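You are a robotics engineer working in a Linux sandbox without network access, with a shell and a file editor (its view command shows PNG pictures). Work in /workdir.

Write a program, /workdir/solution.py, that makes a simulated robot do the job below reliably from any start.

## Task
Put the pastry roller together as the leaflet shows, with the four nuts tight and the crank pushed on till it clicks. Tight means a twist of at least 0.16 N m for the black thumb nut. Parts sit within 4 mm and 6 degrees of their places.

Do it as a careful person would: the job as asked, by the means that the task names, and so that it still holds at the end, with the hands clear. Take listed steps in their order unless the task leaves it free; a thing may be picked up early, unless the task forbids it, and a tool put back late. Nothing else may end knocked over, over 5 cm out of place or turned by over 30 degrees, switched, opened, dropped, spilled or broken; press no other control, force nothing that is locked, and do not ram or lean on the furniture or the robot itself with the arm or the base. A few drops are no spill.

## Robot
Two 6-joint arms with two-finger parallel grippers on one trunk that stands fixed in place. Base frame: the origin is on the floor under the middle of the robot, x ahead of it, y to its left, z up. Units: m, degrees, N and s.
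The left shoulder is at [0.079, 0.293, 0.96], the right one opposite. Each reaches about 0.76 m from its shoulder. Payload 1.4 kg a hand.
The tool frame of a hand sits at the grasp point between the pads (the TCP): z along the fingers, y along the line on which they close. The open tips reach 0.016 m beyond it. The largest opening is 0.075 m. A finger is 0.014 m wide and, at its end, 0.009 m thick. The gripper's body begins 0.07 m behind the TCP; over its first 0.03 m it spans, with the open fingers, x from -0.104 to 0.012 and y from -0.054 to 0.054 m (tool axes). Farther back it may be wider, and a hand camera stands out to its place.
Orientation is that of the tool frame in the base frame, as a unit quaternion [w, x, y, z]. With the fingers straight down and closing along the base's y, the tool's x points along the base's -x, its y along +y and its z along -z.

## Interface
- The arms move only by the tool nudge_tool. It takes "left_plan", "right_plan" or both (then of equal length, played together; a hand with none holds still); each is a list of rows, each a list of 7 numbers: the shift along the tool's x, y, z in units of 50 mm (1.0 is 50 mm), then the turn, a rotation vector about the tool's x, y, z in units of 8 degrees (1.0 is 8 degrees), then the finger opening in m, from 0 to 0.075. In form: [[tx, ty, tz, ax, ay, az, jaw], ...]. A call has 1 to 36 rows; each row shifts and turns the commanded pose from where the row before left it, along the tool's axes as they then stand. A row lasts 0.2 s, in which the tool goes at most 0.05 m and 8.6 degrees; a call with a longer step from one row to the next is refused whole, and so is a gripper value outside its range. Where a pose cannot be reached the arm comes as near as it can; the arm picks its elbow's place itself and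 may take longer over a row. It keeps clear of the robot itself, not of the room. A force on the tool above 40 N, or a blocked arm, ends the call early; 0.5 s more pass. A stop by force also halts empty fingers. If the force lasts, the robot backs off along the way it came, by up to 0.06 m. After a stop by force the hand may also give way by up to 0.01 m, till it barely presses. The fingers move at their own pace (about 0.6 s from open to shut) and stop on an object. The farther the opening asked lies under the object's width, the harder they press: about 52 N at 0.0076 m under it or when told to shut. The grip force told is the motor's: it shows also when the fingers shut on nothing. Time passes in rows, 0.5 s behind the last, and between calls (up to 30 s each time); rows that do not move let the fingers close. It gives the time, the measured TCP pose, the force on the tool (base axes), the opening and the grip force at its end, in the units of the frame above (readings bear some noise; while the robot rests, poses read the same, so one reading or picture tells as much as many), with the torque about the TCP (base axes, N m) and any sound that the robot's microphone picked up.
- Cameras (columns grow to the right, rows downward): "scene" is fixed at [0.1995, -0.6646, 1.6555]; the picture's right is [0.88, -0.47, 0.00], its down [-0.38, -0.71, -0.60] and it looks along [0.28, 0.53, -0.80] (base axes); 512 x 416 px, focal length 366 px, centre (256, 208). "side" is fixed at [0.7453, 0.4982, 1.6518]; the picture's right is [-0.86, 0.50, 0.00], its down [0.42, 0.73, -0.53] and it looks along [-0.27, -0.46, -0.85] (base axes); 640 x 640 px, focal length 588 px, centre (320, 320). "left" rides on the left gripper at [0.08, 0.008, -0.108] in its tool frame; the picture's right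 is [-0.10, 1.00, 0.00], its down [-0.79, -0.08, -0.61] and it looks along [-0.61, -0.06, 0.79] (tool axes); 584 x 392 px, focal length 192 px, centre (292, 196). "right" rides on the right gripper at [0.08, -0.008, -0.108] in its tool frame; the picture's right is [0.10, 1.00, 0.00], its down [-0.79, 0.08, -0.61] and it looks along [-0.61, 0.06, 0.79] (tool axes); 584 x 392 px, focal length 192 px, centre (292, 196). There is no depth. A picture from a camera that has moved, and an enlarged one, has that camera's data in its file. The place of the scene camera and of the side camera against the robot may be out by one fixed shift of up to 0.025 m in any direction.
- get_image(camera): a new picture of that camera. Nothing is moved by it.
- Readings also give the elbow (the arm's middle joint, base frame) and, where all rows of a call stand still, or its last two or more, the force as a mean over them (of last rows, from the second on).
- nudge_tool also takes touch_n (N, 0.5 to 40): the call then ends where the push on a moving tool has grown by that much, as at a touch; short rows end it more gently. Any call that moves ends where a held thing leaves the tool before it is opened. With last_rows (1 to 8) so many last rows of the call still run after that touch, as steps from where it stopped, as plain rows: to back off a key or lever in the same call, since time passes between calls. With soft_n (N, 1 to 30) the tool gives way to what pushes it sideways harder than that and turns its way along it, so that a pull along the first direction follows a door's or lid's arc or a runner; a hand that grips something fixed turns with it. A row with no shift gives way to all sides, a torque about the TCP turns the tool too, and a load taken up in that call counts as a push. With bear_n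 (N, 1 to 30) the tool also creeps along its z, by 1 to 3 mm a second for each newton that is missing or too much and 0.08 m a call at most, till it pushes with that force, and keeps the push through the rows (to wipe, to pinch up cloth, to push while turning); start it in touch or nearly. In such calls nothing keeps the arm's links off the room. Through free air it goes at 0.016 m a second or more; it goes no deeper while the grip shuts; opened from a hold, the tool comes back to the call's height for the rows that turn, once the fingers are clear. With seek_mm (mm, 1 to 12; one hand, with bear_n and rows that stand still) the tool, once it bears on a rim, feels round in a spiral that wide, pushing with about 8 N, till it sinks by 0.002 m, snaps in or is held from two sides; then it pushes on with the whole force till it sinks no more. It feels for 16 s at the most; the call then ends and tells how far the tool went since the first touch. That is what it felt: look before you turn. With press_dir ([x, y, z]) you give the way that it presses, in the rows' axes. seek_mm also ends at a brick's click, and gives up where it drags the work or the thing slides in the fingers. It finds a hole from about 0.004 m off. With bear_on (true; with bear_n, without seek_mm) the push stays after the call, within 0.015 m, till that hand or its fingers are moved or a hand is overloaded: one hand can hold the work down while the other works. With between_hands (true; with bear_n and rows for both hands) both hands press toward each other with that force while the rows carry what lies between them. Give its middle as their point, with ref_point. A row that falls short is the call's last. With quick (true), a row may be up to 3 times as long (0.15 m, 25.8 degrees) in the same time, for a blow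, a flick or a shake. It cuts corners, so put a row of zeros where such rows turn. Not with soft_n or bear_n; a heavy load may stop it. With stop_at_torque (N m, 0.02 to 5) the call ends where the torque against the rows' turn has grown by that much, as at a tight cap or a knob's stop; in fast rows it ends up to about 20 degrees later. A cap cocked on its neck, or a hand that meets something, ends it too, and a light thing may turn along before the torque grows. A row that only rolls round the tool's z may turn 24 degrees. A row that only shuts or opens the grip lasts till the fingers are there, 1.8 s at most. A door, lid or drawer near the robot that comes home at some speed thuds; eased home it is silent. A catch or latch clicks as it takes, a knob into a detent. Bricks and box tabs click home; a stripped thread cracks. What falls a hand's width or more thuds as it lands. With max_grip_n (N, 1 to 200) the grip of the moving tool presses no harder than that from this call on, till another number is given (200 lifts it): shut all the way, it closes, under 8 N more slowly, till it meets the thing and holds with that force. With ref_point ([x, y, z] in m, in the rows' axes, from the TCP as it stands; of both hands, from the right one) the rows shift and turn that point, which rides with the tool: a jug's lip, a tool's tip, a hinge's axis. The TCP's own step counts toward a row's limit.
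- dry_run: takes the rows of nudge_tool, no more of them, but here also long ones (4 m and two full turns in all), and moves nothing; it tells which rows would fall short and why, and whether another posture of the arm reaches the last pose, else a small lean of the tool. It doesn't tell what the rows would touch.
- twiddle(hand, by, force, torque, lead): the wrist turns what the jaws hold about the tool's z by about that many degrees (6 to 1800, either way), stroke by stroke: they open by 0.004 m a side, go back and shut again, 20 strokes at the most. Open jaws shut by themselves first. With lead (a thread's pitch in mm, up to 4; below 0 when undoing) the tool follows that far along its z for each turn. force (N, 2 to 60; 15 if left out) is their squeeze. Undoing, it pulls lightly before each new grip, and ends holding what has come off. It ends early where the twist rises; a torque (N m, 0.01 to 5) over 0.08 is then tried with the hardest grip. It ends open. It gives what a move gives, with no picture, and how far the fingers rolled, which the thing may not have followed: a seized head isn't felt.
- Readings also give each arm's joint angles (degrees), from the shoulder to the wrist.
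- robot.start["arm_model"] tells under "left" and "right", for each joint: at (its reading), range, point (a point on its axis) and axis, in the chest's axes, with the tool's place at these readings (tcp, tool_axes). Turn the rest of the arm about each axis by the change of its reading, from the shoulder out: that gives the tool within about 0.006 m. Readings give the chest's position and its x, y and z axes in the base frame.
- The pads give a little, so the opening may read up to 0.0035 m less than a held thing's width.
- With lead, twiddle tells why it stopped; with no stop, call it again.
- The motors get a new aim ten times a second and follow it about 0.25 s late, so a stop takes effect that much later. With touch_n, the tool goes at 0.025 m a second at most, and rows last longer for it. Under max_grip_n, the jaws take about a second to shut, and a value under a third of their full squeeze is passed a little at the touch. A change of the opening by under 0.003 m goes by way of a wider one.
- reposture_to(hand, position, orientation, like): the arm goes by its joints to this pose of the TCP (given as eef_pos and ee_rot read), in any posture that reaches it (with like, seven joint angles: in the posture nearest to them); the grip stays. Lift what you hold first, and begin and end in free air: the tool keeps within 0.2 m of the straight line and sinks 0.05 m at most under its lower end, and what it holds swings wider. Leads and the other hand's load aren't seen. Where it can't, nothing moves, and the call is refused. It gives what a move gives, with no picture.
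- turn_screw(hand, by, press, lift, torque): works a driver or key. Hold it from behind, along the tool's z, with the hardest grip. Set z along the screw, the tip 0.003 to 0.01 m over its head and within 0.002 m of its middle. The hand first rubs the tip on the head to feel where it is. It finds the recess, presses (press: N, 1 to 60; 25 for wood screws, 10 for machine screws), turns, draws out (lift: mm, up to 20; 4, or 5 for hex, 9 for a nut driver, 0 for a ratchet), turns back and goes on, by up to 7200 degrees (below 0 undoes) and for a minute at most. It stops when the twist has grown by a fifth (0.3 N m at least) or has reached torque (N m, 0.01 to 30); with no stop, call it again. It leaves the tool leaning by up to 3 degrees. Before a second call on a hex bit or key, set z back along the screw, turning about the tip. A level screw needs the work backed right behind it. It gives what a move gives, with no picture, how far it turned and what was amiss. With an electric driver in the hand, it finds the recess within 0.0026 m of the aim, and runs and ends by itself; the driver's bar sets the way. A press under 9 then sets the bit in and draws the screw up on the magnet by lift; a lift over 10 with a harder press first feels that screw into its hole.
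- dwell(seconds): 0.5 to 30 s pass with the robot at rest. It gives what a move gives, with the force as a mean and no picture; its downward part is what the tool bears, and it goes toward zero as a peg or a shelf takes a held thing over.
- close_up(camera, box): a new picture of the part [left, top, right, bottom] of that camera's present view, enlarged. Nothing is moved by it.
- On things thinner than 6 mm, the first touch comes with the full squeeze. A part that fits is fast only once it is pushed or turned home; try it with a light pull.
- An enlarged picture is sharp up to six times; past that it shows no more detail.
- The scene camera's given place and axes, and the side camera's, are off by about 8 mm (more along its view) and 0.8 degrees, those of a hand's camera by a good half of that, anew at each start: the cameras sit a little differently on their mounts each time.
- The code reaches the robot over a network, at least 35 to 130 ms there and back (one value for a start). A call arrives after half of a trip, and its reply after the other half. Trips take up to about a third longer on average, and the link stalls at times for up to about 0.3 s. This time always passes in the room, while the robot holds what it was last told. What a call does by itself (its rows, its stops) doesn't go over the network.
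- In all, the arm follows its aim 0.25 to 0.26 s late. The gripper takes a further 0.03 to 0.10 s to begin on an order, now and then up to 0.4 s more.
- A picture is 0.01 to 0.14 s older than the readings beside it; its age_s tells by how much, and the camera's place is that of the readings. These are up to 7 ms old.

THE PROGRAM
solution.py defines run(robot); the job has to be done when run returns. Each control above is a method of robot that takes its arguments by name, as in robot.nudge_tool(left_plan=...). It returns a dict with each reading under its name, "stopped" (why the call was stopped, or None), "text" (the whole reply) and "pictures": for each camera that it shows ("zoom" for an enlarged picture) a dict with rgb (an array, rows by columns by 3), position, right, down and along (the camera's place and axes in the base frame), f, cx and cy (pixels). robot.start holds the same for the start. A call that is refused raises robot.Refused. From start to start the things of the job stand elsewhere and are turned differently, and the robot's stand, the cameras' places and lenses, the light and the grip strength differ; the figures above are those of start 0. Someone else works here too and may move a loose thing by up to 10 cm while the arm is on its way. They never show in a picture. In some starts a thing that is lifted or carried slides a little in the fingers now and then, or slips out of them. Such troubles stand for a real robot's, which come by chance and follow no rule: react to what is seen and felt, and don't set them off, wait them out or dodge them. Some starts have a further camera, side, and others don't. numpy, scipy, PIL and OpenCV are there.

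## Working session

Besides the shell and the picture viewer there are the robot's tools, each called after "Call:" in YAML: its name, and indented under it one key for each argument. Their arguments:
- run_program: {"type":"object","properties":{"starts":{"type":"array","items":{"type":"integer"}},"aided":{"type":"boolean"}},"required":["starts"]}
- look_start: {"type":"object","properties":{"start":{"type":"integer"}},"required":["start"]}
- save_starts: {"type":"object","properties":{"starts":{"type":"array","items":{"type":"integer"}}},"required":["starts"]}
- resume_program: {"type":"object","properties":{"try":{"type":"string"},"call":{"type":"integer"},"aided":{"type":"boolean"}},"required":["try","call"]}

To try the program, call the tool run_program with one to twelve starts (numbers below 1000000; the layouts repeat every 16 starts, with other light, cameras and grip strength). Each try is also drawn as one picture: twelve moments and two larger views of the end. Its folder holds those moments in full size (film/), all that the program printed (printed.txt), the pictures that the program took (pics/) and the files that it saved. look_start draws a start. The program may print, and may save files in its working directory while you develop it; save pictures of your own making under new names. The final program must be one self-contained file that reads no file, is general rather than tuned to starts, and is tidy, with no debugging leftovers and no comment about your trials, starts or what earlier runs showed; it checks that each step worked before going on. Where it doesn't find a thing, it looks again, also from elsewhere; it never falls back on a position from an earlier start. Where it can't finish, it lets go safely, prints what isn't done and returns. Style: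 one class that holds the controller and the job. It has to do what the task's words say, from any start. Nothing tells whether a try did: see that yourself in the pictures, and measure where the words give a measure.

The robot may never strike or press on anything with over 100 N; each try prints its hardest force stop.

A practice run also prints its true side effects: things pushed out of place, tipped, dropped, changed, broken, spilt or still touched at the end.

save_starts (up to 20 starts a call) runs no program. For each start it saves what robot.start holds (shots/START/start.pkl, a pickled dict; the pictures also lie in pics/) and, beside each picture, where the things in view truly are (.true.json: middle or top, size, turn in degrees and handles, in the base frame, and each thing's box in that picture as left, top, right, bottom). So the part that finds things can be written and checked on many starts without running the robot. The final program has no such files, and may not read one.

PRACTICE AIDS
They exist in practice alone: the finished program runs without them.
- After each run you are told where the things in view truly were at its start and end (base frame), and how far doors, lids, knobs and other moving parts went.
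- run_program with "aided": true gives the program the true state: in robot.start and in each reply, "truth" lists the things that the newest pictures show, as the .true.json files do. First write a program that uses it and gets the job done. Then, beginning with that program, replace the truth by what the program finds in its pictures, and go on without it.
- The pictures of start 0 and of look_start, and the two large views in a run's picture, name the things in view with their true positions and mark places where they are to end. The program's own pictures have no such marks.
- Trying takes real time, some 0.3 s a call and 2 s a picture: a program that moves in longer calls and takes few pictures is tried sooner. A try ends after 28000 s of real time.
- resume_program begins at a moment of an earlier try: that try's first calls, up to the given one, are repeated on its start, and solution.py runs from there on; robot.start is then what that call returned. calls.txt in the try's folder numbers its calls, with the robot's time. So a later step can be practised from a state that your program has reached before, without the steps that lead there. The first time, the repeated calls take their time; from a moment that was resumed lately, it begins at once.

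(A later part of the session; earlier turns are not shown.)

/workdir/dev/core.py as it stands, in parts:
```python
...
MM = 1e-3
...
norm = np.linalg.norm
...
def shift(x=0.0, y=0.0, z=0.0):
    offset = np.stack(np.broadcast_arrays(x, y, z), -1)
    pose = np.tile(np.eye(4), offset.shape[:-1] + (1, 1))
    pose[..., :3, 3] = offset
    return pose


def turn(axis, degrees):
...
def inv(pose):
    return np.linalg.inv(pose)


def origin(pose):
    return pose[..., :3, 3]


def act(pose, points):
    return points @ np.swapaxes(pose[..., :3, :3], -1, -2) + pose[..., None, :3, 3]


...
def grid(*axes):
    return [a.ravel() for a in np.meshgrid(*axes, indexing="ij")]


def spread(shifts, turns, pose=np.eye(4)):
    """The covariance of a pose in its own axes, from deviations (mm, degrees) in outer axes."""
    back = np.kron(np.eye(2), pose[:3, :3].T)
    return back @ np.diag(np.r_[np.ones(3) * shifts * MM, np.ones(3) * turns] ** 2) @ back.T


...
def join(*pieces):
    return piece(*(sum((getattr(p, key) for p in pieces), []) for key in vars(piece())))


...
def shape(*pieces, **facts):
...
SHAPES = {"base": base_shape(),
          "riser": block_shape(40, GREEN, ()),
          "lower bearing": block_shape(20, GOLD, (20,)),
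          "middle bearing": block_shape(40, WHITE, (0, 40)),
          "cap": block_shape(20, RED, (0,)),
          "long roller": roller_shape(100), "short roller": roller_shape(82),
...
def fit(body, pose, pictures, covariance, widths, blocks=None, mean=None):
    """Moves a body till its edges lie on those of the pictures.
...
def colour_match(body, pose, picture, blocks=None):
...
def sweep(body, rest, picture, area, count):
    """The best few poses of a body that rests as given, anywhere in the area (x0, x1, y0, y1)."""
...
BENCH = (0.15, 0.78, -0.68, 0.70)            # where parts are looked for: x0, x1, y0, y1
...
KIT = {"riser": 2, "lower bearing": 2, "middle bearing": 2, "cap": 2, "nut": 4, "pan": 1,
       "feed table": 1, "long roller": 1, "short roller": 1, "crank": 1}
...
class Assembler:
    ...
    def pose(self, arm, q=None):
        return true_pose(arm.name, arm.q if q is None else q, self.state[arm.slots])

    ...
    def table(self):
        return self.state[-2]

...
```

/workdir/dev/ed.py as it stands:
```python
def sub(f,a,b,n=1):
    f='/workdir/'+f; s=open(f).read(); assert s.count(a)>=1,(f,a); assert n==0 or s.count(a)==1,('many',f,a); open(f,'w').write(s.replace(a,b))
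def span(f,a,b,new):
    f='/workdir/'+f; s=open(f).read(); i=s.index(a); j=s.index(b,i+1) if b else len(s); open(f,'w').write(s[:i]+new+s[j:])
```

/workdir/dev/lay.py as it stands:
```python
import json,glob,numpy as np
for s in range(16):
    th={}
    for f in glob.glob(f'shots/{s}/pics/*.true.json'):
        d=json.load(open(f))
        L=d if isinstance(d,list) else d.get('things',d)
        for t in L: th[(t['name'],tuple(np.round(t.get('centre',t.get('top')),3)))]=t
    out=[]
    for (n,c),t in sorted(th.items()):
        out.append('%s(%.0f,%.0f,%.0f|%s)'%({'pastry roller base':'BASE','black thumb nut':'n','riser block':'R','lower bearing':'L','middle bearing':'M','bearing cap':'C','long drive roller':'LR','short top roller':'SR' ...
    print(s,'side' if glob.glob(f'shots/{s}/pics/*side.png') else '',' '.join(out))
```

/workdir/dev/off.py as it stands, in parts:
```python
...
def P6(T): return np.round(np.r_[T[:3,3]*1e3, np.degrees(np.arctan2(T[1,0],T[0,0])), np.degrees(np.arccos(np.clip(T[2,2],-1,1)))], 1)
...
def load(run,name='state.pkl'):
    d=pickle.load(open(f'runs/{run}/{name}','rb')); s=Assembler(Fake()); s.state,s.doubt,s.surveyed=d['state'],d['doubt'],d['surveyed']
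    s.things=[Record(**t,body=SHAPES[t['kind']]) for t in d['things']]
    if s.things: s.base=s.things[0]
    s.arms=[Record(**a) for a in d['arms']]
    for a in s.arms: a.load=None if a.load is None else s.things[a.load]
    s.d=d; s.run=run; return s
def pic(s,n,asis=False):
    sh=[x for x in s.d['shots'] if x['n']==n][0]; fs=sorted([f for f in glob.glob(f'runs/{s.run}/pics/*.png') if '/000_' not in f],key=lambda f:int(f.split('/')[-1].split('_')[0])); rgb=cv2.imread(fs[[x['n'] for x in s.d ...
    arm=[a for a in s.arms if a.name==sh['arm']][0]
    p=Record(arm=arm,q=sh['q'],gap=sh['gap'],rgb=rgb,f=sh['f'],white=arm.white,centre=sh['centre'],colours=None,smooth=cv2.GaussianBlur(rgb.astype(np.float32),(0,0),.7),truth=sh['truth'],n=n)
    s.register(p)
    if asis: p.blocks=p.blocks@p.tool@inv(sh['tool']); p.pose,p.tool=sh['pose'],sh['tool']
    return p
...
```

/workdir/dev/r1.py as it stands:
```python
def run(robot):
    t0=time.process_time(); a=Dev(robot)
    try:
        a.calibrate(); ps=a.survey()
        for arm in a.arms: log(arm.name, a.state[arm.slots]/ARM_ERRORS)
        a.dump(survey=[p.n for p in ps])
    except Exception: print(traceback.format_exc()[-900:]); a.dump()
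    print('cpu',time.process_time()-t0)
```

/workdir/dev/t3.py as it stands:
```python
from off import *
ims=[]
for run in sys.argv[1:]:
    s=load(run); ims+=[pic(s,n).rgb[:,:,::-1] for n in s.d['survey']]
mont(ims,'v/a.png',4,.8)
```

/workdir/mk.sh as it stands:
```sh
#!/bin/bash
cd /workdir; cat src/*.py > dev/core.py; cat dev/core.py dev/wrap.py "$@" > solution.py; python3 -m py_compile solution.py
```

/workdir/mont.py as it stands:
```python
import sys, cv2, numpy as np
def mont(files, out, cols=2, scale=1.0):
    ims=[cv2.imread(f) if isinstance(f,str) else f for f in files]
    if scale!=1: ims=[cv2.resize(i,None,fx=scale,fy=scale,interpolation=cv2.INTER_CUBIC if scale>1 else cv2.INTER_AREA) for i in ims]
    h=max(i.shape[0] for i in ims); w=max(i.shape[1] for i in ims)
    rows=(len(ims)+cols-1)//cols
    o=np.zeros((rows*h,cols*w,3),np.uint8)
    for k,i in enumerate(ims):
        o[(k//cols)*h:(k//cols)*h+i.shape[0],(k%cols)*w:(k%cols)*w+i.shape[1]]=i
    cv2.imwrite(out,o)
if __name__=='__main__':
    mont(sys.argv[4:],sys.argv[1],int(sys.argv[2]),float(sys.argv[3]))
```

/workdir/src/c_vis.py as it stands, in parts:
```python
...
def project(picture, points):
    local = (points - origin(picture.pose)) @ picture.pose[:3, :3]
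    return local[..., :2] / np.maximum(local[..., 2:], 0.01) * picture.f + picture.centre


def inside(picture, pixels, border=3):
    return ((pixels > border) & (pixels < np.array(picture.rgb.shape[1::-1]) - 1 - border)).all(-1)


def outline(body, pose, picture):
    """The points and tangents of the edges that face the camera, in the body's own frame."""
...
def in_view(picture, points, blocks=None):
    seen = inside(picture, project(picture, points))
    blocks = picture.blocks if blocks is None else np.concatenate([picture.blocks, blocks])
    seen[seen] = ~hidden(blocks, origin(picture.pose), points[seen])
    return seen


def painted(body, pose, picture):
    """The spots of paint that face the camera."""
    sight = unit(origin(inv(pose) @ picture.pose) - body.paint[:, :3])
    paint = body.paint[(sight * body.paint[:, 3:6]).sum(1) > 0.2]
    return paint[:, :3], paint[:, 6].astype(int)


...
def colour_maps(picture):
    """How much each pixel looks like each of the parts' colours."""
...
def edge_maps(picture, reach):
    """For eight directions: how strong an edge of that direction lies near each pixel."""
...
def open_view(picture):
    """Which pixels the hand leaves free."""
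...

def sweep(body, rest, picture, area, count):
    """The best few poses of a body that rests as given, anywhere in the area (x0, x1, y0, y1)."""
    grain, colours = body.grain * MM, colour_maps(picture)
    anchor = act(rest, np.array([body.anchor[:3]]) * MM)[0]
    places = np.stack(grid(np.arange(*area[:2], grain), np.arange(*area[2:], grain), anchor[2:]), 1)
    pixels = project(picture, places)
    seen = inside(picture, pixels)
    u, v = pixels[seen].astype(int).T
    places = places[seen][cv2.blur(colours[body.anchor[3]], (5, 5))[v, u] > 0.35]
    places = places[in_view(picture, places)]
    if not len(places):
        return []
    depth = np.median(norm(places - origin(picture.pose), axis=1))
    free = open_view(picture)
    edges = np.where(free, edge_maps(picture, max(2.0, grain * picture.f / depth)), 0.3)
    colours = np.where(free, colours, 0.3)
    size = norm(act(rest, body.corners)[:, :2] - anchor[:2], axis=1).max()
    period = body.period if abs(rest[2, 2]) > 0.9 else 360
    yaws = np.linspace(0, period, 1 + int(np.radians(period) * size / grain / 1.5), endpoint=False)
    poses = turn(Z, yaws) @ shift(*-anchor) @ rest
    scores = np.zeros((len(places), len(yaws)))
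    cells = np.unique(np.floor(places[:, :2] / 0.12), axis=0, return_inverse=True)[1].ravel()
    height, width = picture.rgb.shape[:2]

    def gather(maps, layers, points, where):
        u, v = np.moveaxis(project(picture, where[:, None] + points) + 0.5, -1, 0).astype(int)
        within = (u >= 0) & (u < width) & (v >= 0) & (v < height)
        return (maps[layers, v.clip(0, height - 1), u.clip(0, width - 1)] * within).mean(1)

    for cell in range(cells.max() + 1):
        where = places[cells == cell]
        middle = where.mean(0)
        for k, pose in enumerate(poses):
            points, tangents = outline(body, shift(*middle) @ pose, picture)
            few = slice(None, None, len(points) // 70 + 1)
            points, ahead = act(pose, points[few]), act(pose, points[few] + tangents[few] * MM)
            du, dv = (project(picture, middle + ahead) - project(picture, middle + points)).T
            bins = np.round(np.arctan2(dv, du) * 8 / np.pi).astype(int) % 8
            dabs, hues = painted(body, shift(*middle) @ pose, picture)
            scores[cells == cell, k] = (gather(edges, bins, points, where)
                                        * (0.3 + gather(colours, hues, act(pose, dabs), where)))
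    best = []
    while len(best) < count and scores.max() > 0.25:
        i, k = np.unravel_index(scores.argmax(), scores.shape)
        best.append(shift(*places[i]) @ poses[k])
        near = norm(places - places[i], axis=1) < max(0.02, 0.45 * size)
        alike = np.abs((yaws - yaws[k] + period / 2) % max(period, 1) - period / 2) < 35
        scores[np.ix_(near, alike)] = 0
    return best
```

```bash
cd /workdir && grep -h FAILED runs/009*/log.txt | cut -c1-150; grep -h mount runs/00[89]*/log.txt | cut -c1-130; grep -h -E "STOPPED|NOTE|drive failed" runs/009*/log.txt | cut -c1-200; python3 dev/lay.py | cut -c1-900 | head -5; ls start0/pics
```

```text
[5 7] mount right True [ 4.9 -7.4 -7.2  0.  -0.   0.1] score 0.93 [1.07 1.01 0.92]
[21 31] mount left True [-8.5 -2.1  1.4 -0.1  0.2  0.2] score 0.92 [1.06 1.01 0.93]
[5 6] mount right True [-1.1 -3.7 -6.6  0.   0.   0.2] score 0.95 [1.09 1.   0.91]
[22 32] mount left True [ 3.2  7.1 -6.3 -0.2  0.1  0.1] score 0.96 [1.05 1.   0.95]
[5 7] mount right True [-6.   2.9  1.9 -0.1 -0.5 -0. ] score 0.86 [1.02 1.03 0.96]
[22 31] mount left True [-0.9 -2.3  5.3 -0.  -0.4  0.2] score 0.88 [1.06 1.02 0.92]
[5 6] mount right True [-0.6  1.2 -1.7 -0.5 -0.1 -0.2] score 0.89 [1.08 1.01 0.91]
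[22 33] mount left True [ 5.1 -0.2 -2.2  0.1 -0.2 -0. ] score 0.90 [1.11 1.01 0.89]
[5 7] mount right True [-2.6  6.5 -3.6  0.1 -0.5 -0.2] score 0.95 [1.08 1.01 0.91]
[22 36] mount left True [ 1.4 -2.4 -0.5 -0.1 -0.2 -0.1] score 0.93 [1.15 1.   0.85]
[5 6] mount right True [-1.5  1.4 -7.3  0.2 -0.3 -0.2] score 0.88 [0.95 1.01 1.03]
[21 32] mount left True [-3.5  1.9  0.1 -0.2 -0.4  0.1] score 0.84 [0.97 1.   1.03]
[5 7] mount right True [-11.7   2.4   3.5  -0.1   0.2  -0. ] score 0.90 [1.01 1.02 0.97]
[22 32] mount left True [-1.1  0.7 -1.8 -0.   0.2 -0. ] score 0.91 [1.01 1.02 0.98]
[5 6] mount right True [-1.9 -6.2 -0.3 -0.  -0.5  0.3] score 0.94 [0.99 0.99 1.02]
[21 33] mount left True [-5.7  1.4 10.4 -0.1  0.2  0.2] score 0.93 [1.02 1.   0.98]
[5 6] mount right True [ 2.3 -0.3 -1.7  0.2 -0.1  0.1] score 0.92 [1.12 1.   0.87]
[22 32] mount left True [-3.6 -2.7  2.1 -0.2  0.1 -0.1] score 0.89 [1.09 1.02 0.89]
[5 6] mount right True [-3.1 -0.8 -5.5 -0.1 -0.2 -0. ] score 0.95 [1.05 1.01 0.94]
[21 29] mount left True [ 2.5  1.8 -2.7 -0.  -0.4  0.1] score 0.95 [1.06 1.   0.94]
[5 6] mount right True [-2.4  2.9 -5.5 -0.2 -0.6 -0.1] score 0.85 [1.11 1.01 0.88]
[22 30] mount left True [-2.9  0.4 -3.7  0.1 -0.3 -0. ] score 0.88 [1.12 1.   0.89]
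[5 6] mount right True [-1.9  2.4  2.7 -0.1  0.   0.1] score 0.95 [1.11 1.01 0.88]
[22 32] mount left True [-1.   0.8  0.9  0.  -0.1  0. ] score 0.95 [1.09 1.01 0.9 ]
[5 6] mount right True [ 1.8 -4.5 -0.6  0.4 -0.1 -0.2] score 0.93 [1.02 0.99 1.  ]
[22 34] mount left True [ 4.7 -8.   0.7  0.  -0.1  0.3] score 0.88 [1.06 0.98 0.96]
[5 6] mount right True [-5.5 -2.7  5.4 -0.2 -0.2  0.4] score 0.93 [1.03 0.98 0.99]
[22 36] mount left True [-2.7 -0.8 -4.7 -0.4 -0.   0.3] score 0.94 [1.11 0.99 0.9 ]
[5 5] mount right True [ 6.2  1.  -4.7 -0.1 -0.2 -0.1] score 0.86 [1.11 1.01 0.88]
[22 29] mount left True [ 1.6  0.2  0.5  0.1 -0.3  0.1] score 0.88 [1.08 1.01 0.91]
[5 6] mount right True [ 1.9 -0.8  0.8  0.1  0.2  0. ] score 0.91 [1.04 1.01 0.95]
[22 34] mount left True [-5.3  2.4  2.5  0.3 -0.2 -0.1] score 0.93 [1.04 1.01 0.95]
0 side C(483,141,754|-173.0) C(504,277,754|86.0) n(385,366,749|37.0) n(454,56,753|50.0) n(572,-43,749|-73.0) FT(628,-262,787|175.0) P(538,-404,757|-81.0) LR(396,-491,767|-171.0) L(551,212,754|45.0) L(660,385,750|43.0) M(537,397,760|-85.0) M(707,-54,760|-21.0) BASE(421,-153,812|173.0) R(386,248,764|-156.0) R(637,-156,760|-153.0) SR(469,-470,767|-171.0)
1 side C(605,463,750|46.0) C(662,172,750|11.0) n(297,453,749|-90.0) n(384,433,749|-32.0) n(416,199,753|-127.0) FT(510,-242,789|-114.0) P(627,3,753|5.0) LR(325,-379,767|-177.0) L(336,349,754|121.0) L(397,78,750|-92.0) M(489,237,764|119.0) M(582,224,764|-15.0) BASE(430,-50,812|-90.0) R(450,338,764|81.0) R(472,502,760|-33.0) SR(399,-366,767|-177.0)
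2 side C(561,31,750|88.0) C(611,-61,750|-157.0) n(285,41,749|14.0) n(353,184,753|-81.0) n(574,251,753|53.0) FT(596,-360,789|149.0) P(490,-355,757|-90.0) LR(336,-417,767|180.0) L(440,245,754|-90.0) L(500,191,754|117.0) M(435,44,760|-98.0) M(629,359,760|72.0) BASE(425,-124,812|-76.0) R(348,301,764|-172.0) R(450,438,760|98.0) SR(411,-408,767|180.0)
3 side C(493,120,754|160.0) C(548,-218,750|175.0) n(266,201,753|145.0) n(488,261,753|-9.0) n(625,100,749|77.0) FT(554,-425,789|2.0) P(440,-405,757|-90.0) LR(286,-467,767|180.0) L(349,167,754|174.0) L(507,365,750|137.0) M(414,167,764|99.0) M(597,-67,760|-24.0) BASE(352,-164,812|-93.0) R(387,63,764|-94.0) R(397,264,764|96.0) SR(361,-458,767|180.0)
4 side C(522,179,754|-10.0) C(668,80,750|11.0) n(388,204,753|6.0) n(392,301,753|-128.0) n(593,393,749|-167.0) FT(606,-49,787|-77.0) P(543,-367,757|43.0) LR(336,-417,767|180.0) L(378,27,750|79.0) L(416,245,754|-94.0) M(290,424,760|-157.0) M(552,245,764|-90.0) BASE(404,-110,812|-92.0) R(440,125,764|-90.0) R(497,315,764|-85.0) SR(411,-408,767|180.0)
000_left.json
000_left.png
000_right.json
000_right.png
000_scene.json
000_scene.png
000_side.json
000_side.png
```

View /workdir/start0/pics/000_side.png

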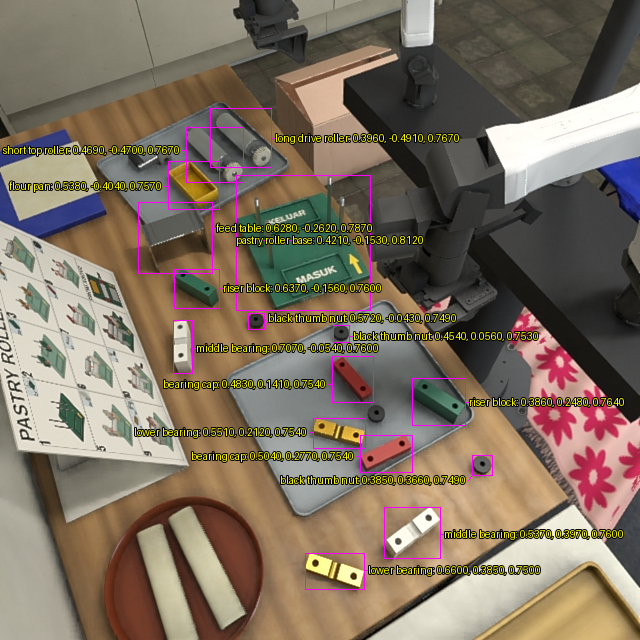

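```bash
cd /workdir && python3 dev/t3.py 009_start19 && python3 -c "
import pickle
d=pickle.load(open('runs/009_start19/state.pkl','rb'))
print(d['survey']); s=[x for x in d['shots'] if x['n']==d['survey'][0]][0]; print(s['f'],s['centre']); print(s['truth'][:2])"
```

```text
[35, 37, 39, 41, 43, 45, 48, 50, 52, 54, 56, 58]
384.1 [291.5 391.5]
[{'name': 'pastry roller base', 'centre': [0.352, -0.164, 0.812], 'size': [0.19, 0.23, 0.145], 'yaw': -93.0, 'tilt': 0, 'foot_top_z': [0.74, 0.885]}, {'name': 'riser block', 'centre': [0.397, 0.264, 0.764], 'size': [0.022, 0.08, 0.04], 'yaw': 96.0, 'tilt': 0, 'foot_top_z': [0.744, 0.784]}]
```

View /workdir/v/a.png

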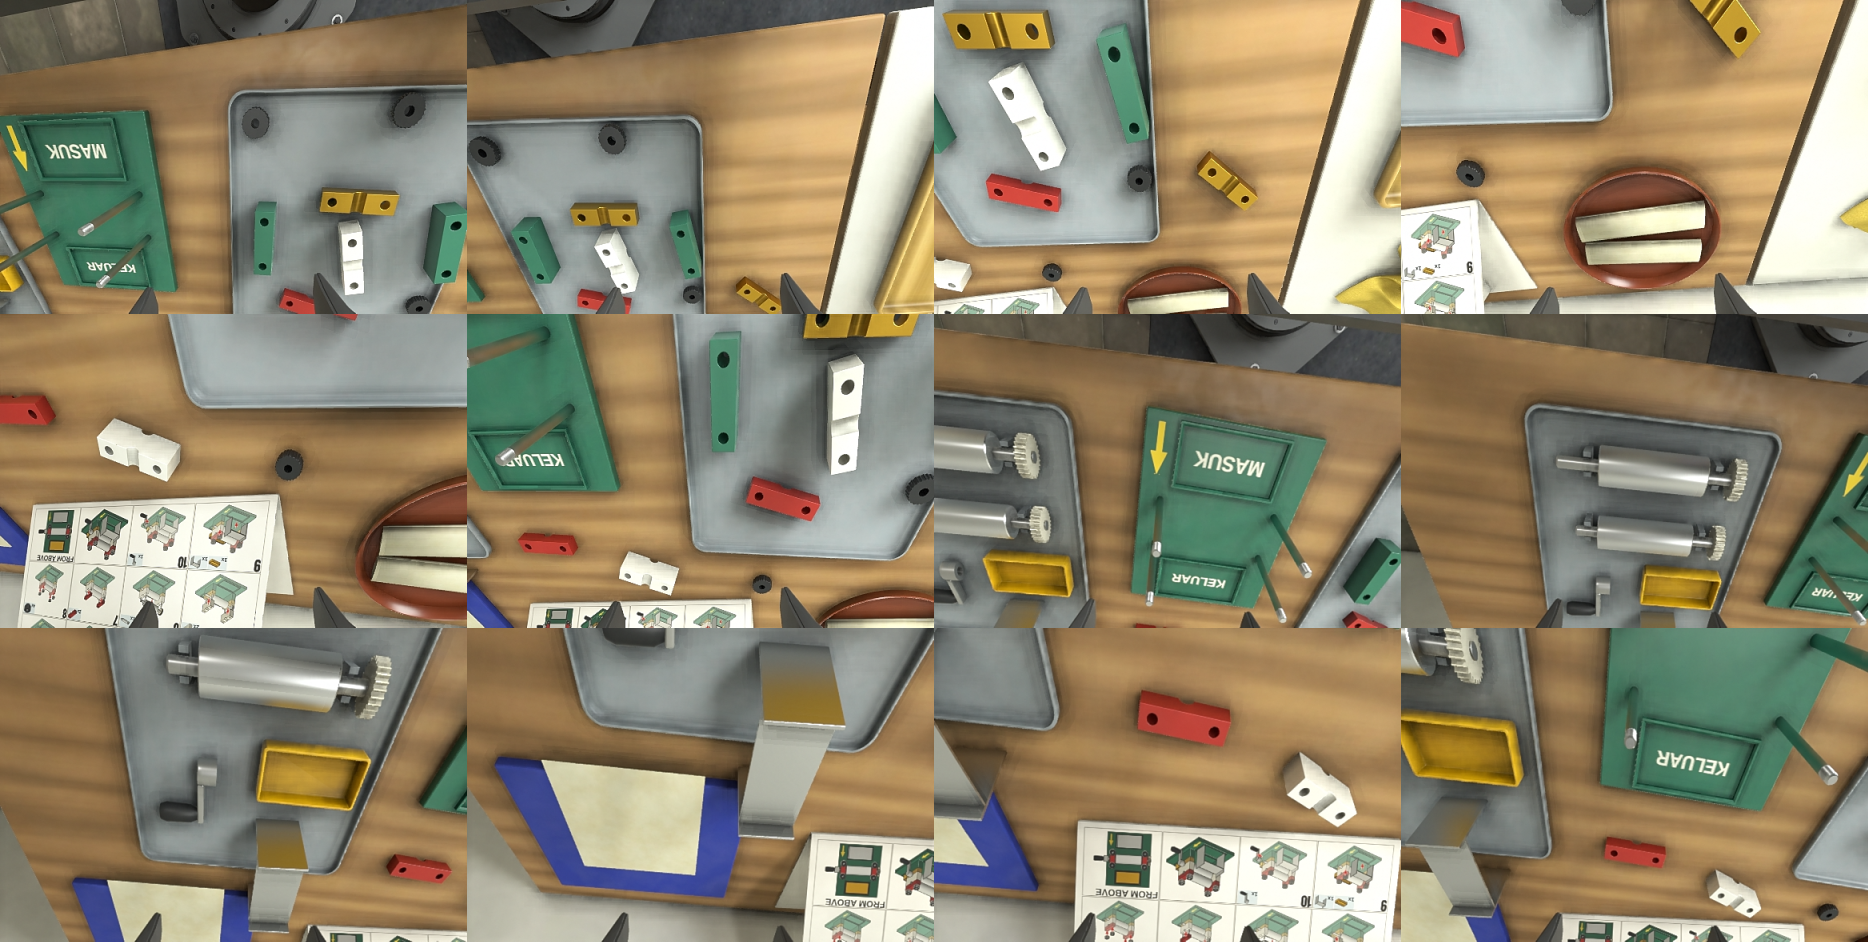

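```bash
cd /workdir && cat > dev/d1.py <<'EOF'
from off import *
NAMES={'black thumb nut':'nut','riser block':'riser','lower bearing':'lower bearing','middle bearing':'middle bearing','bearing cap':'cap','long drive roller':'long roller','short top roller':'short roller','feed table':'feed table','flour pan':'pan','pastry roller base':'base'}
def truths(s):
    th={}
    for sh in s.d['shots']:
        for t in sh['truth'] or []:
            if t['name'] in NAMES: th[(t['name'],tuple(np.round(t['centre'],2)))]=t
    out=[]
    for t in th.values():
        k=NAMES[t['name']]; c=np.array(t['centre']); yaw=t['yaw']
        if 'roller' in k: P=shift(*c)@turn(Z,yaw+90)@shift(-2.5*MM if k=='long roller' else 6.5*MM)
        else: P=shift(c[0],c[1],t['foot_top_z'][0])@turn(Z,yaw)
        out.append((k,P))
    B=[P for k,P in out if k=='base'][0]; G=s.base.pose@inv(B)
    return [(k,G@P) for k,P in out if k!='base']
REST={k:0.002 for k in KIT}; REST.update({'long roller':.027,'short roller':.027,'crank':.017})
if __name__=='__main__':
  for run in sys.argv[1:]:
    s=load(run); ps=[pic(s,n) for n in s.d['survey']]; T=truths(s); print(run)
    for kind in KIT:
        if kind=='short roller': continue
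        t0=time.time(); body=SHAPES[kind]; rest=shift(z=s.table()+REST[kind]); C=[]
        for p in ps:
            for st in sweep(body,rest,p,BENCH,KIT[kind]+1):
                f=fit(body,st,[p],spread(np.array([8,8,3]),np.array([1,1,8]),st),(4,2.5,1.5,.8))
                c=colour_match(body,f.pose,p)
                d=min([norm(origin(P-f.pose)) for k,P in T if k==kind or ('roller' in k and 'roller' in kind)]+[1])
                C.append((f.score*c,f.score,c,f.share,d*1e3,p.n,P6(f.pose)))
        C.sort(key=lambda c:-c[0])
        good=[c for c in C if c[4]<8]; bad=[c for c in C if c[4]>=8]
        print('  %-15s %.1fs'%(kind,time.time()-t0),'good',' '.join('%.2f/%.2f'%c[1:3] for c in good[:9]),'| bad',' '.join('%.2f/%.2f/%.1f(%.0f)'%c[1:5] for c in bad[:4]))
EOF
./mk.sh dev/r1.py; python3 dev/d1.py 009_start19 009_start17 009_start28
```

```text
009_start19
  riser           4.9s good 0.83/1.00 0.83/1.00 0.72/1.00 0.71/1.00 0.71/1.00 0.65/1.00 | bad 0.60/1.00/1.0(8) 0.49/1.00/1.0(314) 0.41/1.00/1.0(250) 0.55/0.73/1.0(255)
  lower bearing   2.9s good 0.89/1.00 0.85/0.93 0.85/0.93 0.81/0.97 0.81/0.97 0.78/0.95 0.81/0.77 0.81/0.77 | bad 0.77/1.00/0.8(9) 0.37/1.00/1.0(594) 0.36/1.00/1.0(567) 0.35/1.00/1.0(564)
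  middle bearing  11.2s good 0.89/1.00 0.76/1.00 0.76/1.00 0.70/1.00 0.77/0.90 0.67/0.91 0.69/0.86 0.70/0.83 | bad 0.47/1.00/0.8(31) 0.49/0.78/0.6(243) 0.45/0.83/0.7(201) 0.35/1.00/0.9(433)
  cap             1.9s good 0.82/1.00 0.82/1.00 0.79/1.00 0.78/1.00 0.75/1.00 0.75/1.00 0.73/1.00 0.73/1.00 0.71/1.00 | bad 0.79/0.83/0.6(9) 0.50/1.00/0.5(36) 0.49/1.00/0.5(33) 0.43/0.70/1.0(13)
  nut             1.2s good 0.68/1.00 0.66/0.95 0.61/1.00 0.60/1.00 0.62/0.91 0.60/0.83 0.65/0.76 0.60/0.80 0.64/0.69 | bad 0.64/1.00/0.9(140) 0.66/0.81/1.0(10) 0.59/0.80/1.0(9) 0.32/0.98/1.0(210)
  pan             4.0s good 0.66/1.00 0.64/1.00 0.60/1.00 0.58/1.00 | bad 0.44/0.97/1.0(15) 0.40/0.90/0.8(993) 0.36/0.90/0.7(993) 0.30/1.00/0.6(1000)
  feed table      8.0s good 0.54/0.95 0.72/0.67 | bad 0.51/1.00/1.0(292) 0.52/0.84/1.0(379) 0.41/1.00/1.0(659) 0.41/0.91/1.0(256)
  long roller     61.6s good 0.79/1.00 0.61/0.96 0.64/0.83 0.70/0.66 0.65/0.61 | bad 0.43/1.00/1.0(511) 0.43/0.97/0.8(428) 0.40/1.00/1.0(527) 0.36/1.00/1.0(554)
  crank           11.9s good  | bad 0.62/0.95/1.0(1000) 0.58/0.97/1.0(1000) 0.50/0.94/0.9(1000) 0.45/0.83/1.0(1000)
009_start17
  riser           6.3s good 0.85/0.95 0.74/0.99 0.76/0.97 0.79/0.67 | bad 0.74/1.00/1.0(10) 0.78/0.91/0.8(9) 0.55/1.00/0.7(23) 0.45/1.00/1.0(474)
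  lower bearing   3.1s good 0.91/1.00 0.82/0.93 0.73/1.00 0.69/1.00 0.69/0.93 0.63/0.96 0.29/0.67 | bad 0.79/0.80/1.0(8) 0.44/1.00/1.0(235) 0.38/1.00/0.7(234) 0.34/1.00/1.0(228)
  middle bearing  11.8s good 0.74/0.90 0.74/0.90 0.71/0.93 0.70/0.88 0.60/0.96 0.60/0.96 0.60/0.84 0.54/0.84 | bad 0.56/0.89/0.7(12) 0.40/0.99/1.0(31) 0.41/0.95/1.0(638) 0.40/0.91/1.0(650)
  cap             1.2s good 0.82/1.00 0.75/1.00 0.72/1.00 0.71/1.00 0.71/0.93 0.32/0.81 0.31/0.75 | bad 0.80/1.00/1.0(8) 0.74/1.00/1.0(8) 0.72/0.97/0.7(9) 0.43/0.91/1.0(9)
  nut             1.2s good 0.65/0.97 0.69/0.87 0.59/0.92 0.57/0.95 0.65/0.68 0.55/0.76 | bad 0.57/0.93/1.0(10) 0.59/0.76/1.0(272) 0.34/1.00/1.0(219) 0.31/1.00/1.0(227)
  pan             2.9s good 0.70/1.00 0.57/1.00 0.50/0.94 | bad 0.71/1.00/1.0(11) 0.58/1.00/1.0(8) 0.53/0.72/1.0(24) 0.41/0.86/0.7(686)
  feed table      9.7s good 0.64/1.00 0.47/1.00 | bad 0.56/1.00/1.0(355) 0.42/1.00/1.0(183) 0.42/1.00/1.0(411) 0.56/0.71/1.0(240)
  long roller     51.2s good 0.73/1.00 0.74/0.97 0.51/0.93 0.59/0.78 0.60/0.70 | bad 0.49/1.00/1.0(444) 0.45/0.91/0.7(484) 0.37/0.99/1.0(500) 0.38/0.88/1.0(475)
  crank           12.1s good  | bad 0.54/0.97/1.0(1000) 0.47/0.90/1.0(1000) 0.47/0.78/1.0(1000) 0.42/0.82/1.0(1000)
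009_start28
  riser           5.0s good 0.74/1.00 0.70/1.00 0.68/1.00 0.71/0.92 0.58/1.00 | bad 0.40/1.00/1.0(266) 0.37/0.94/1.0(295) 0.34/1.00/1.0(233) 0.39/0.87/1.0(183)
  lower bearing   3.4s good 0.89/1.00 0.88/0.80 0.75/0.84 0.71/0.85 0.76/0.73 0.62/0.75 | bad 0.36/1.00/1.0(450) 0.36/1.00/1.0(422) 0.35/1.00/1.0(424) 0.35/1.00/1.0(449)
  middle bearing  15.1s good 0.86/1.00 0.67/0.59 0.57/0.58 | bad 0.48/0.94/1.0(233) 0.39/1.00/1.0(545) 0.38/0.97/1.0(395) 0.33/0.99/1.0(668)
  cap             2.3s good 0.76/1.00 0.73/1.00 0.72/1.00 0.68/1.00 0.66/1.00 0.64/1.00 0.23/0.77 | bad 0.70/0.82/1.0(10) 0.46/0.83/1.0(17) 0.47/0.75/1.0(21) 0.38/0.83/1.0(17)
  nut             1.2s good 0.67/1.00 0.61/1.00 0.56/0.95 0.61/0.83 0.75/0.65 | bad 0.62/0.95/1.0(8) 0.56/0.98/1.0(111) 0.56/0.96/1.0(113) 0.54/0.89/1.0(9)
  pan             3.9s good 0.64/1.00 0.60/1.00 0.58/1.00 0.54/1.00 | bad 0.51/0.87/0.6(988) 0.39/0.96/1.0(17) 0.40/0.75/1.0(24) 0.32/0.75/1.0(34)
  feed table      8.8s good 0.68/1.00 0.57/1.00 | bad 0.51/1.00/1.0(304) 0.47/0.93/1.0(687) 0.45/0.98/1.0(357) 0.40/1.00/1.0(214)
  long roller     48.7s good 0.73/1.00 0.55/0.99 | bad 0.51/1.00/1.0(12) 0.40/0.96/1.0(397) 0.33/0.97/1.0(619) 0.32/1.00/1.0(382)
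  crank           7.3s good  | bad 0.57/0.97/1.0(1000) 0.52/0.92/1.0(1000) 0.43/0.84/1.0(1000) 0.42/0.81/1.0(1000)
```

```bash
cd /workdir && cat > /tmp/e.py <<'EOF'
import sys; sys.path.insert(0,'/workdir/dev')
from ed import *
span('src/c_vis.py','def sweep(',None,'''def sweep(body, rest, picture, area, count):
    """The best few poses of a body that rests as given, anywhere in the area (x0, x1, y0, y1)."""
    grain, colours = body.grain * MM, colour_maps(picture)
    anchor = act(rest, np.array([body.anchor[:3]]) * MM)[0]
    places = np.stack(grid(np.arange(*area[:2], grain), np.arange(*area[2:], grain), anchor[2:]), 1)
    places = places[inside(picture, project(picture, places))]
    u, v = project(picture, places).astype(int).T
    places = places[cv2.blur(colours[body.anchor[3]], (5, 5))[v, u] > 0.35]
    places = places[in_view(picture, places)]
    if not len(places):
        return []
    depth = np.median(norm(places - origin(picture.pose), axis=1))
    free = open_view(picture)
    edges = np.where(free, edge_maps(picture, max(2.0, grain * picture.f / depth)), 0.3)
    edges, colours = (np.pad(maps, ((0, 0), (1, 1), (1, 1)))
                      for maps in (edges, np.where(free, colours, 0.3)))
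    size = norm(act(rest, body.corners)[:, :2] - anchor[:2], axis=1).max()
    period = body.period if abs(rest[2, 2]) > 0.9 else 360
    yaws = np.linspace(0, period, 1 + int(np.radians(period) * size / grain / 1.5), endpoint=False)
    poses = turn(Z, yaws) @ shift(*-anchor) @ rest
    scores = np.zeros((len(places), len(yaws)))
    cells = np.unique(np.floor(places[:, :2] / 0.14), axis=0, return_inverse=True)[1].ravel()
    sketch = Record(edges=body.edges[::len(body.edges) // 110 + 1], planes=body.planes)

    def gather(maps, layers, points, where):
        u, v = np.moveaxis(project(picture, where[:, None] + points) + 1.5, -1, 0).astype(int)
        return maps[layers, v.clip(0, maps.shape[1] - 1), u.clip(0, maps.shape[2] - 1)].mean(1)

    for cell in range(cells.max() + 1):
        members = np.flatnonzero(cells == cell)
        middle = places[members].mean(0)
        for k, pose in enumerate(poses):
            if k % (1 + len(poses) // 30) == 0:
                points, tangents = outline(sketch, shift(*middle) @ pose, picture)
                dabs, hues = painted(body, shift(*middle) @ pose, picture)
            marks, ahead = act(pose, points), act(pose, points + tangents * MM)
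            du, dv = (project(picture, middle + ahead) - project(picture, middle + marks)).T
            bins = np.round(np.arctan2(dv, du) * 8 / np.pi).astype(int) % 8
            few = slice(None, None, len(marks) // 10 + 1)
            likely = members[gather(edges, bins[few], marks[few], places[members]) > 0.2]
            if len(likely):
                scores[likely, k] = (gather(edges, bins, marks, places[likely])
                                     * (0.3 + gather(colours, hues, act(pose, dabs), places[likely])))
    best = []
    while len(best) < count and scores.max() > 0.3:
        i, k = np.unravel_index(scores.argmax(), scores.shape)
        best.append(shift(*places[i]) @ poses[k])
        near = norm(places - places[i], axis=1) < max(0.02, 0.45 * min(size, 0.08))
        alike = np.abs((yaws - yaws[k] + period / 2) % max(period, 1) - period / 2) < 35
        scores[np.ix_(near, alike)] = 0
    return best


''')
EOF
python3 /tmp/e.py; ./mk.sh dev/r1.py; python3 dev/d1.py 009_start19; python3 -m cProfile -s tottime dev/d1.py 009_start17 | head -40 | cut -c1-170
```

```text
009_start19
  riser           6.2s good 0.83/1.00 0.83/1.00 0.72/1.00 0.71/1.00 0.71/1.00 0.65/1.00 | bad 0.60/1.00/1.0(8) 0.49/1.00/1.0(314) 0.47/0.92/1.0(279) 0.41/1.00/1.0(250)
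  lower bearing   4.6s good 0.89/1.00 0.85/0.93 0.85/0.93 0.81/0.97 0.81/0.97 0.78/0.95 0.81/0.77 0.81/0.77 | bad 0.77/1.00/0.8(9) 0.37/1.00/1.0(591) 0.37/1.00/1.0(594) 0.35/1.00/1.0(564)
  middle bearing  10.1s good 0.89/1.00 0.76/1.00 0.76/1.00 0.70/1.00 0.77/0.90 0.67/0.91 0.69/0.86 0.70/0.83 | bad 0.47/1.00/0.8(31) 0.38/1.00/0.8(139) 0.45/0.83/0.7(201) 0.43/0.75/0.6(339)
  cap             2.3s good 0.82/1.00 0.82/1.00 0.79/1.00 0.78/1.00 0.75/1.00 0.75/1.00 0.73/1.00 0.73/1.00 0.71/1.00 | bad 0.79/0.83/0.6(9) 0.41/0.75/1.0(18) 0.40/0.74/1.0(15) 0.27/0.32/1.0(272)
  nut             2.0s good 0.68/1.00 0.66/0.95 0.61/1.00 0.60/1.00 0.62/0.91 0.60/0.83 0.65/0.76 0.60/0.79 0.64/0.69 | bad 0.64/1.00/0.9(140) 0.66/0.81/1.0(10) 0.59/0.80/1.0(9) 0.32/0.98/1.0(210)
  pan             4.8s good 0.66/1.00 0.64/1.00 0.61/1.00 0.57/1.00 | bad 0.45/0.99/1.0(15) 0.40/0.90/0.8(993) 0.48/0.68/1.0(22) 0.36/0.90/0.7(993)
  feed table      7.6s good 0.77/0.67 0.54/0.95 0.72/0.67 | bad 0.43/1.00/1.0(734) 0.41/1.00/1.0(659) 0.38/1.00/1.0(242) 0.45/0.84/1.0(381)
  long roller     31.2s good 0.79/1.00 0.61/0.96 0.65/0.83 0.62/0.81 | bad 0.50/0.88/1.0(10) 0.43/1.00/1.0(510) 0.40/1.00/1.0(526) 0.42/0.95/0.8(428)
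  crank           6.7s good  | bad 0.62/0.95/1.0(1000) 0.58/0.97/1.0(1000) 0.51/0.97/0.9(1000) 0.45/0.83/1.0(1000)
009_start17
  riser           5.8s good 0.85/0.95 0.74/0.99 0.76/0.97 0.79/0.67 | bad 0.74/1.00/1.0(10) 0.78/0.91/0.8(9) 0.55/1.00/0.7(23) 0.45/1.00/1.0(474)
  lower bearing   3.9s good 0.91/1.00 0.82/0.93 0.73/1.00 0.69/1.00 0.69/0.93 0.63/0.96 0.29/0.67 | bad 0.79/0.80/1.0(8) 0.44/1.00/1.0(235) 0.40/1.00/0.5(244) 0.38/1.00/0
  middle bearing  9.7s good 0.74/0.90 0.74/0.90 0.71/0.93 0.70/0.88 0.60/0.96 0.60/0.96 0.60/0.84 0.54/0.84 | bad 0.56/0.89/0.7(12) 0.40/0.99/1.0(31) 0.37/0.95/1.0(600) 0
  cap             1.6s good 0.82/1.00 0.75/1.00 0.72/1.00 0.71/1.00 0.71/0.93 0.32/0.81 0.31/0.75 | bad 0.80/1.00/1.0(8) 0.74/1.00/1.0(8) 0.72/0.97/0.7(9) 0.43/0.91/1.0(9
  nut             1.6s good 0.65/0.97 0.69/0.87 0.59/0.92 0.57/0.95 0.65/0.68 0.55/0.76 | bad 0.57/0.93/1.0(10) 0.59/0.76/1.0(272) 0.37/0.94/1.0(213) 0.32/1.00/1.0(223)
  pan             2.7s good 0.70/1.00 0.57/1.00 0.50/0.90 | bad 0.71/1.00/1.0(11) 0.58/1.00/1.0(8) 0.53/0.72/1.0(24) 0.41/0.86/0.7(686)
  feed table      5.2s good 0.79/1.00 0.64/1.00 0.47/1.00 | bad 0.42/1.00/1.0(411) 0.42/1.00/1.0(342) 0.56/0.71/1.0(240) 0.37/1.00/1.0(619)
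  long roller     19.1s good 0.73/1.00 0.59/1.00 0.51/0.93 0.60/0.70 | bad 0.48/1.00/1.0(444) 0.40/0.94/0.8(475) 0.37/0.99/1.0(500) 0.42/0.81/1.0(432)
  crank           8.6s good  | bad 0.54/0.97/1.0(1000) 0.47/0.90/1.0(1000) 0.47/0.78/1.0(1000) 0.42/0.82/1.0(1000)
         17992590 function calls (17977818 primitive calls) in 59.617 seconds

   Ordered by: internal time

   ncalls  tottime  percall  cumtime  percall filename:lineno(function)
   229092    9.438    0.000    9.557    0.000 core.py:419(project)
   120542    9.188    0.000   25.035    0.000 core.py:606(gather)
   431802    4.342    0.000    4.342    0.000 {method 'reduce' of 'numpy.ufunc' objects}
      108    3.612    0.033   54.024    0.500 core.py:582(sweep)
    24961    2.833    0.000    3.628    0.000 core.py:408(hidden)
   266783    2.394    0.000    3.146    0.000 _methods.py:98(_clip)
    23616    2.299    0.000   10.203    0.000 core.py:428(outline)
   555968    1.669    0.000    2.559    0.000 numeric.py:1420(normalize_axis_tuple)
   147995    1.222    0.000    1.641    0.000 core.py:51(act)
   277467    1.216    0.000    4.320    0.000 numeric.py:1482(moveaxis)
    52209    1.167    0.000    3.655    0.000 numeric.py:1556(cross)
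   124570    1.048    0.000    2.283    0.000 _methods.py:117(_mean)
    54987    1.023    0.000    1.914    0.000 _linalg.py:557(inv)
   365289    0.886    0.000    0.886    0.000 {method 'astype' of 'numpy.ndarray' objects}
    49777    0.784    0.000    0.850    0.000 shape_base.py:380(stack)
   101052    0.728    0.000    1.736    0.000 _linalg.py:2623(norm)
     1134    0.720    0.001    0.720    0.001 {GaussianBlur}
      102    0.658    0.006    4.642    0.046 core.py:558(edge_maps)
   482203    0.576    0.000    0.576    0.000 getlimits.py:698(__init__)
    49501    0.552    0.000    2.459    0.000 core.py:27(shift)
      816    0.521    0.001    0.521    0.001 {dilate}
    22935    0.452    0.000    1.791    0.000 core.py:450(painted)
      227    0.429    0.002    4.089    0.018 core.py:480(fit)
2267747/2266434    0.378    0.000    0.378    0.000 {built-in method builtins.len}
    74166    0.375    0.000    1.163    0.000 core.py:23(unit)
```

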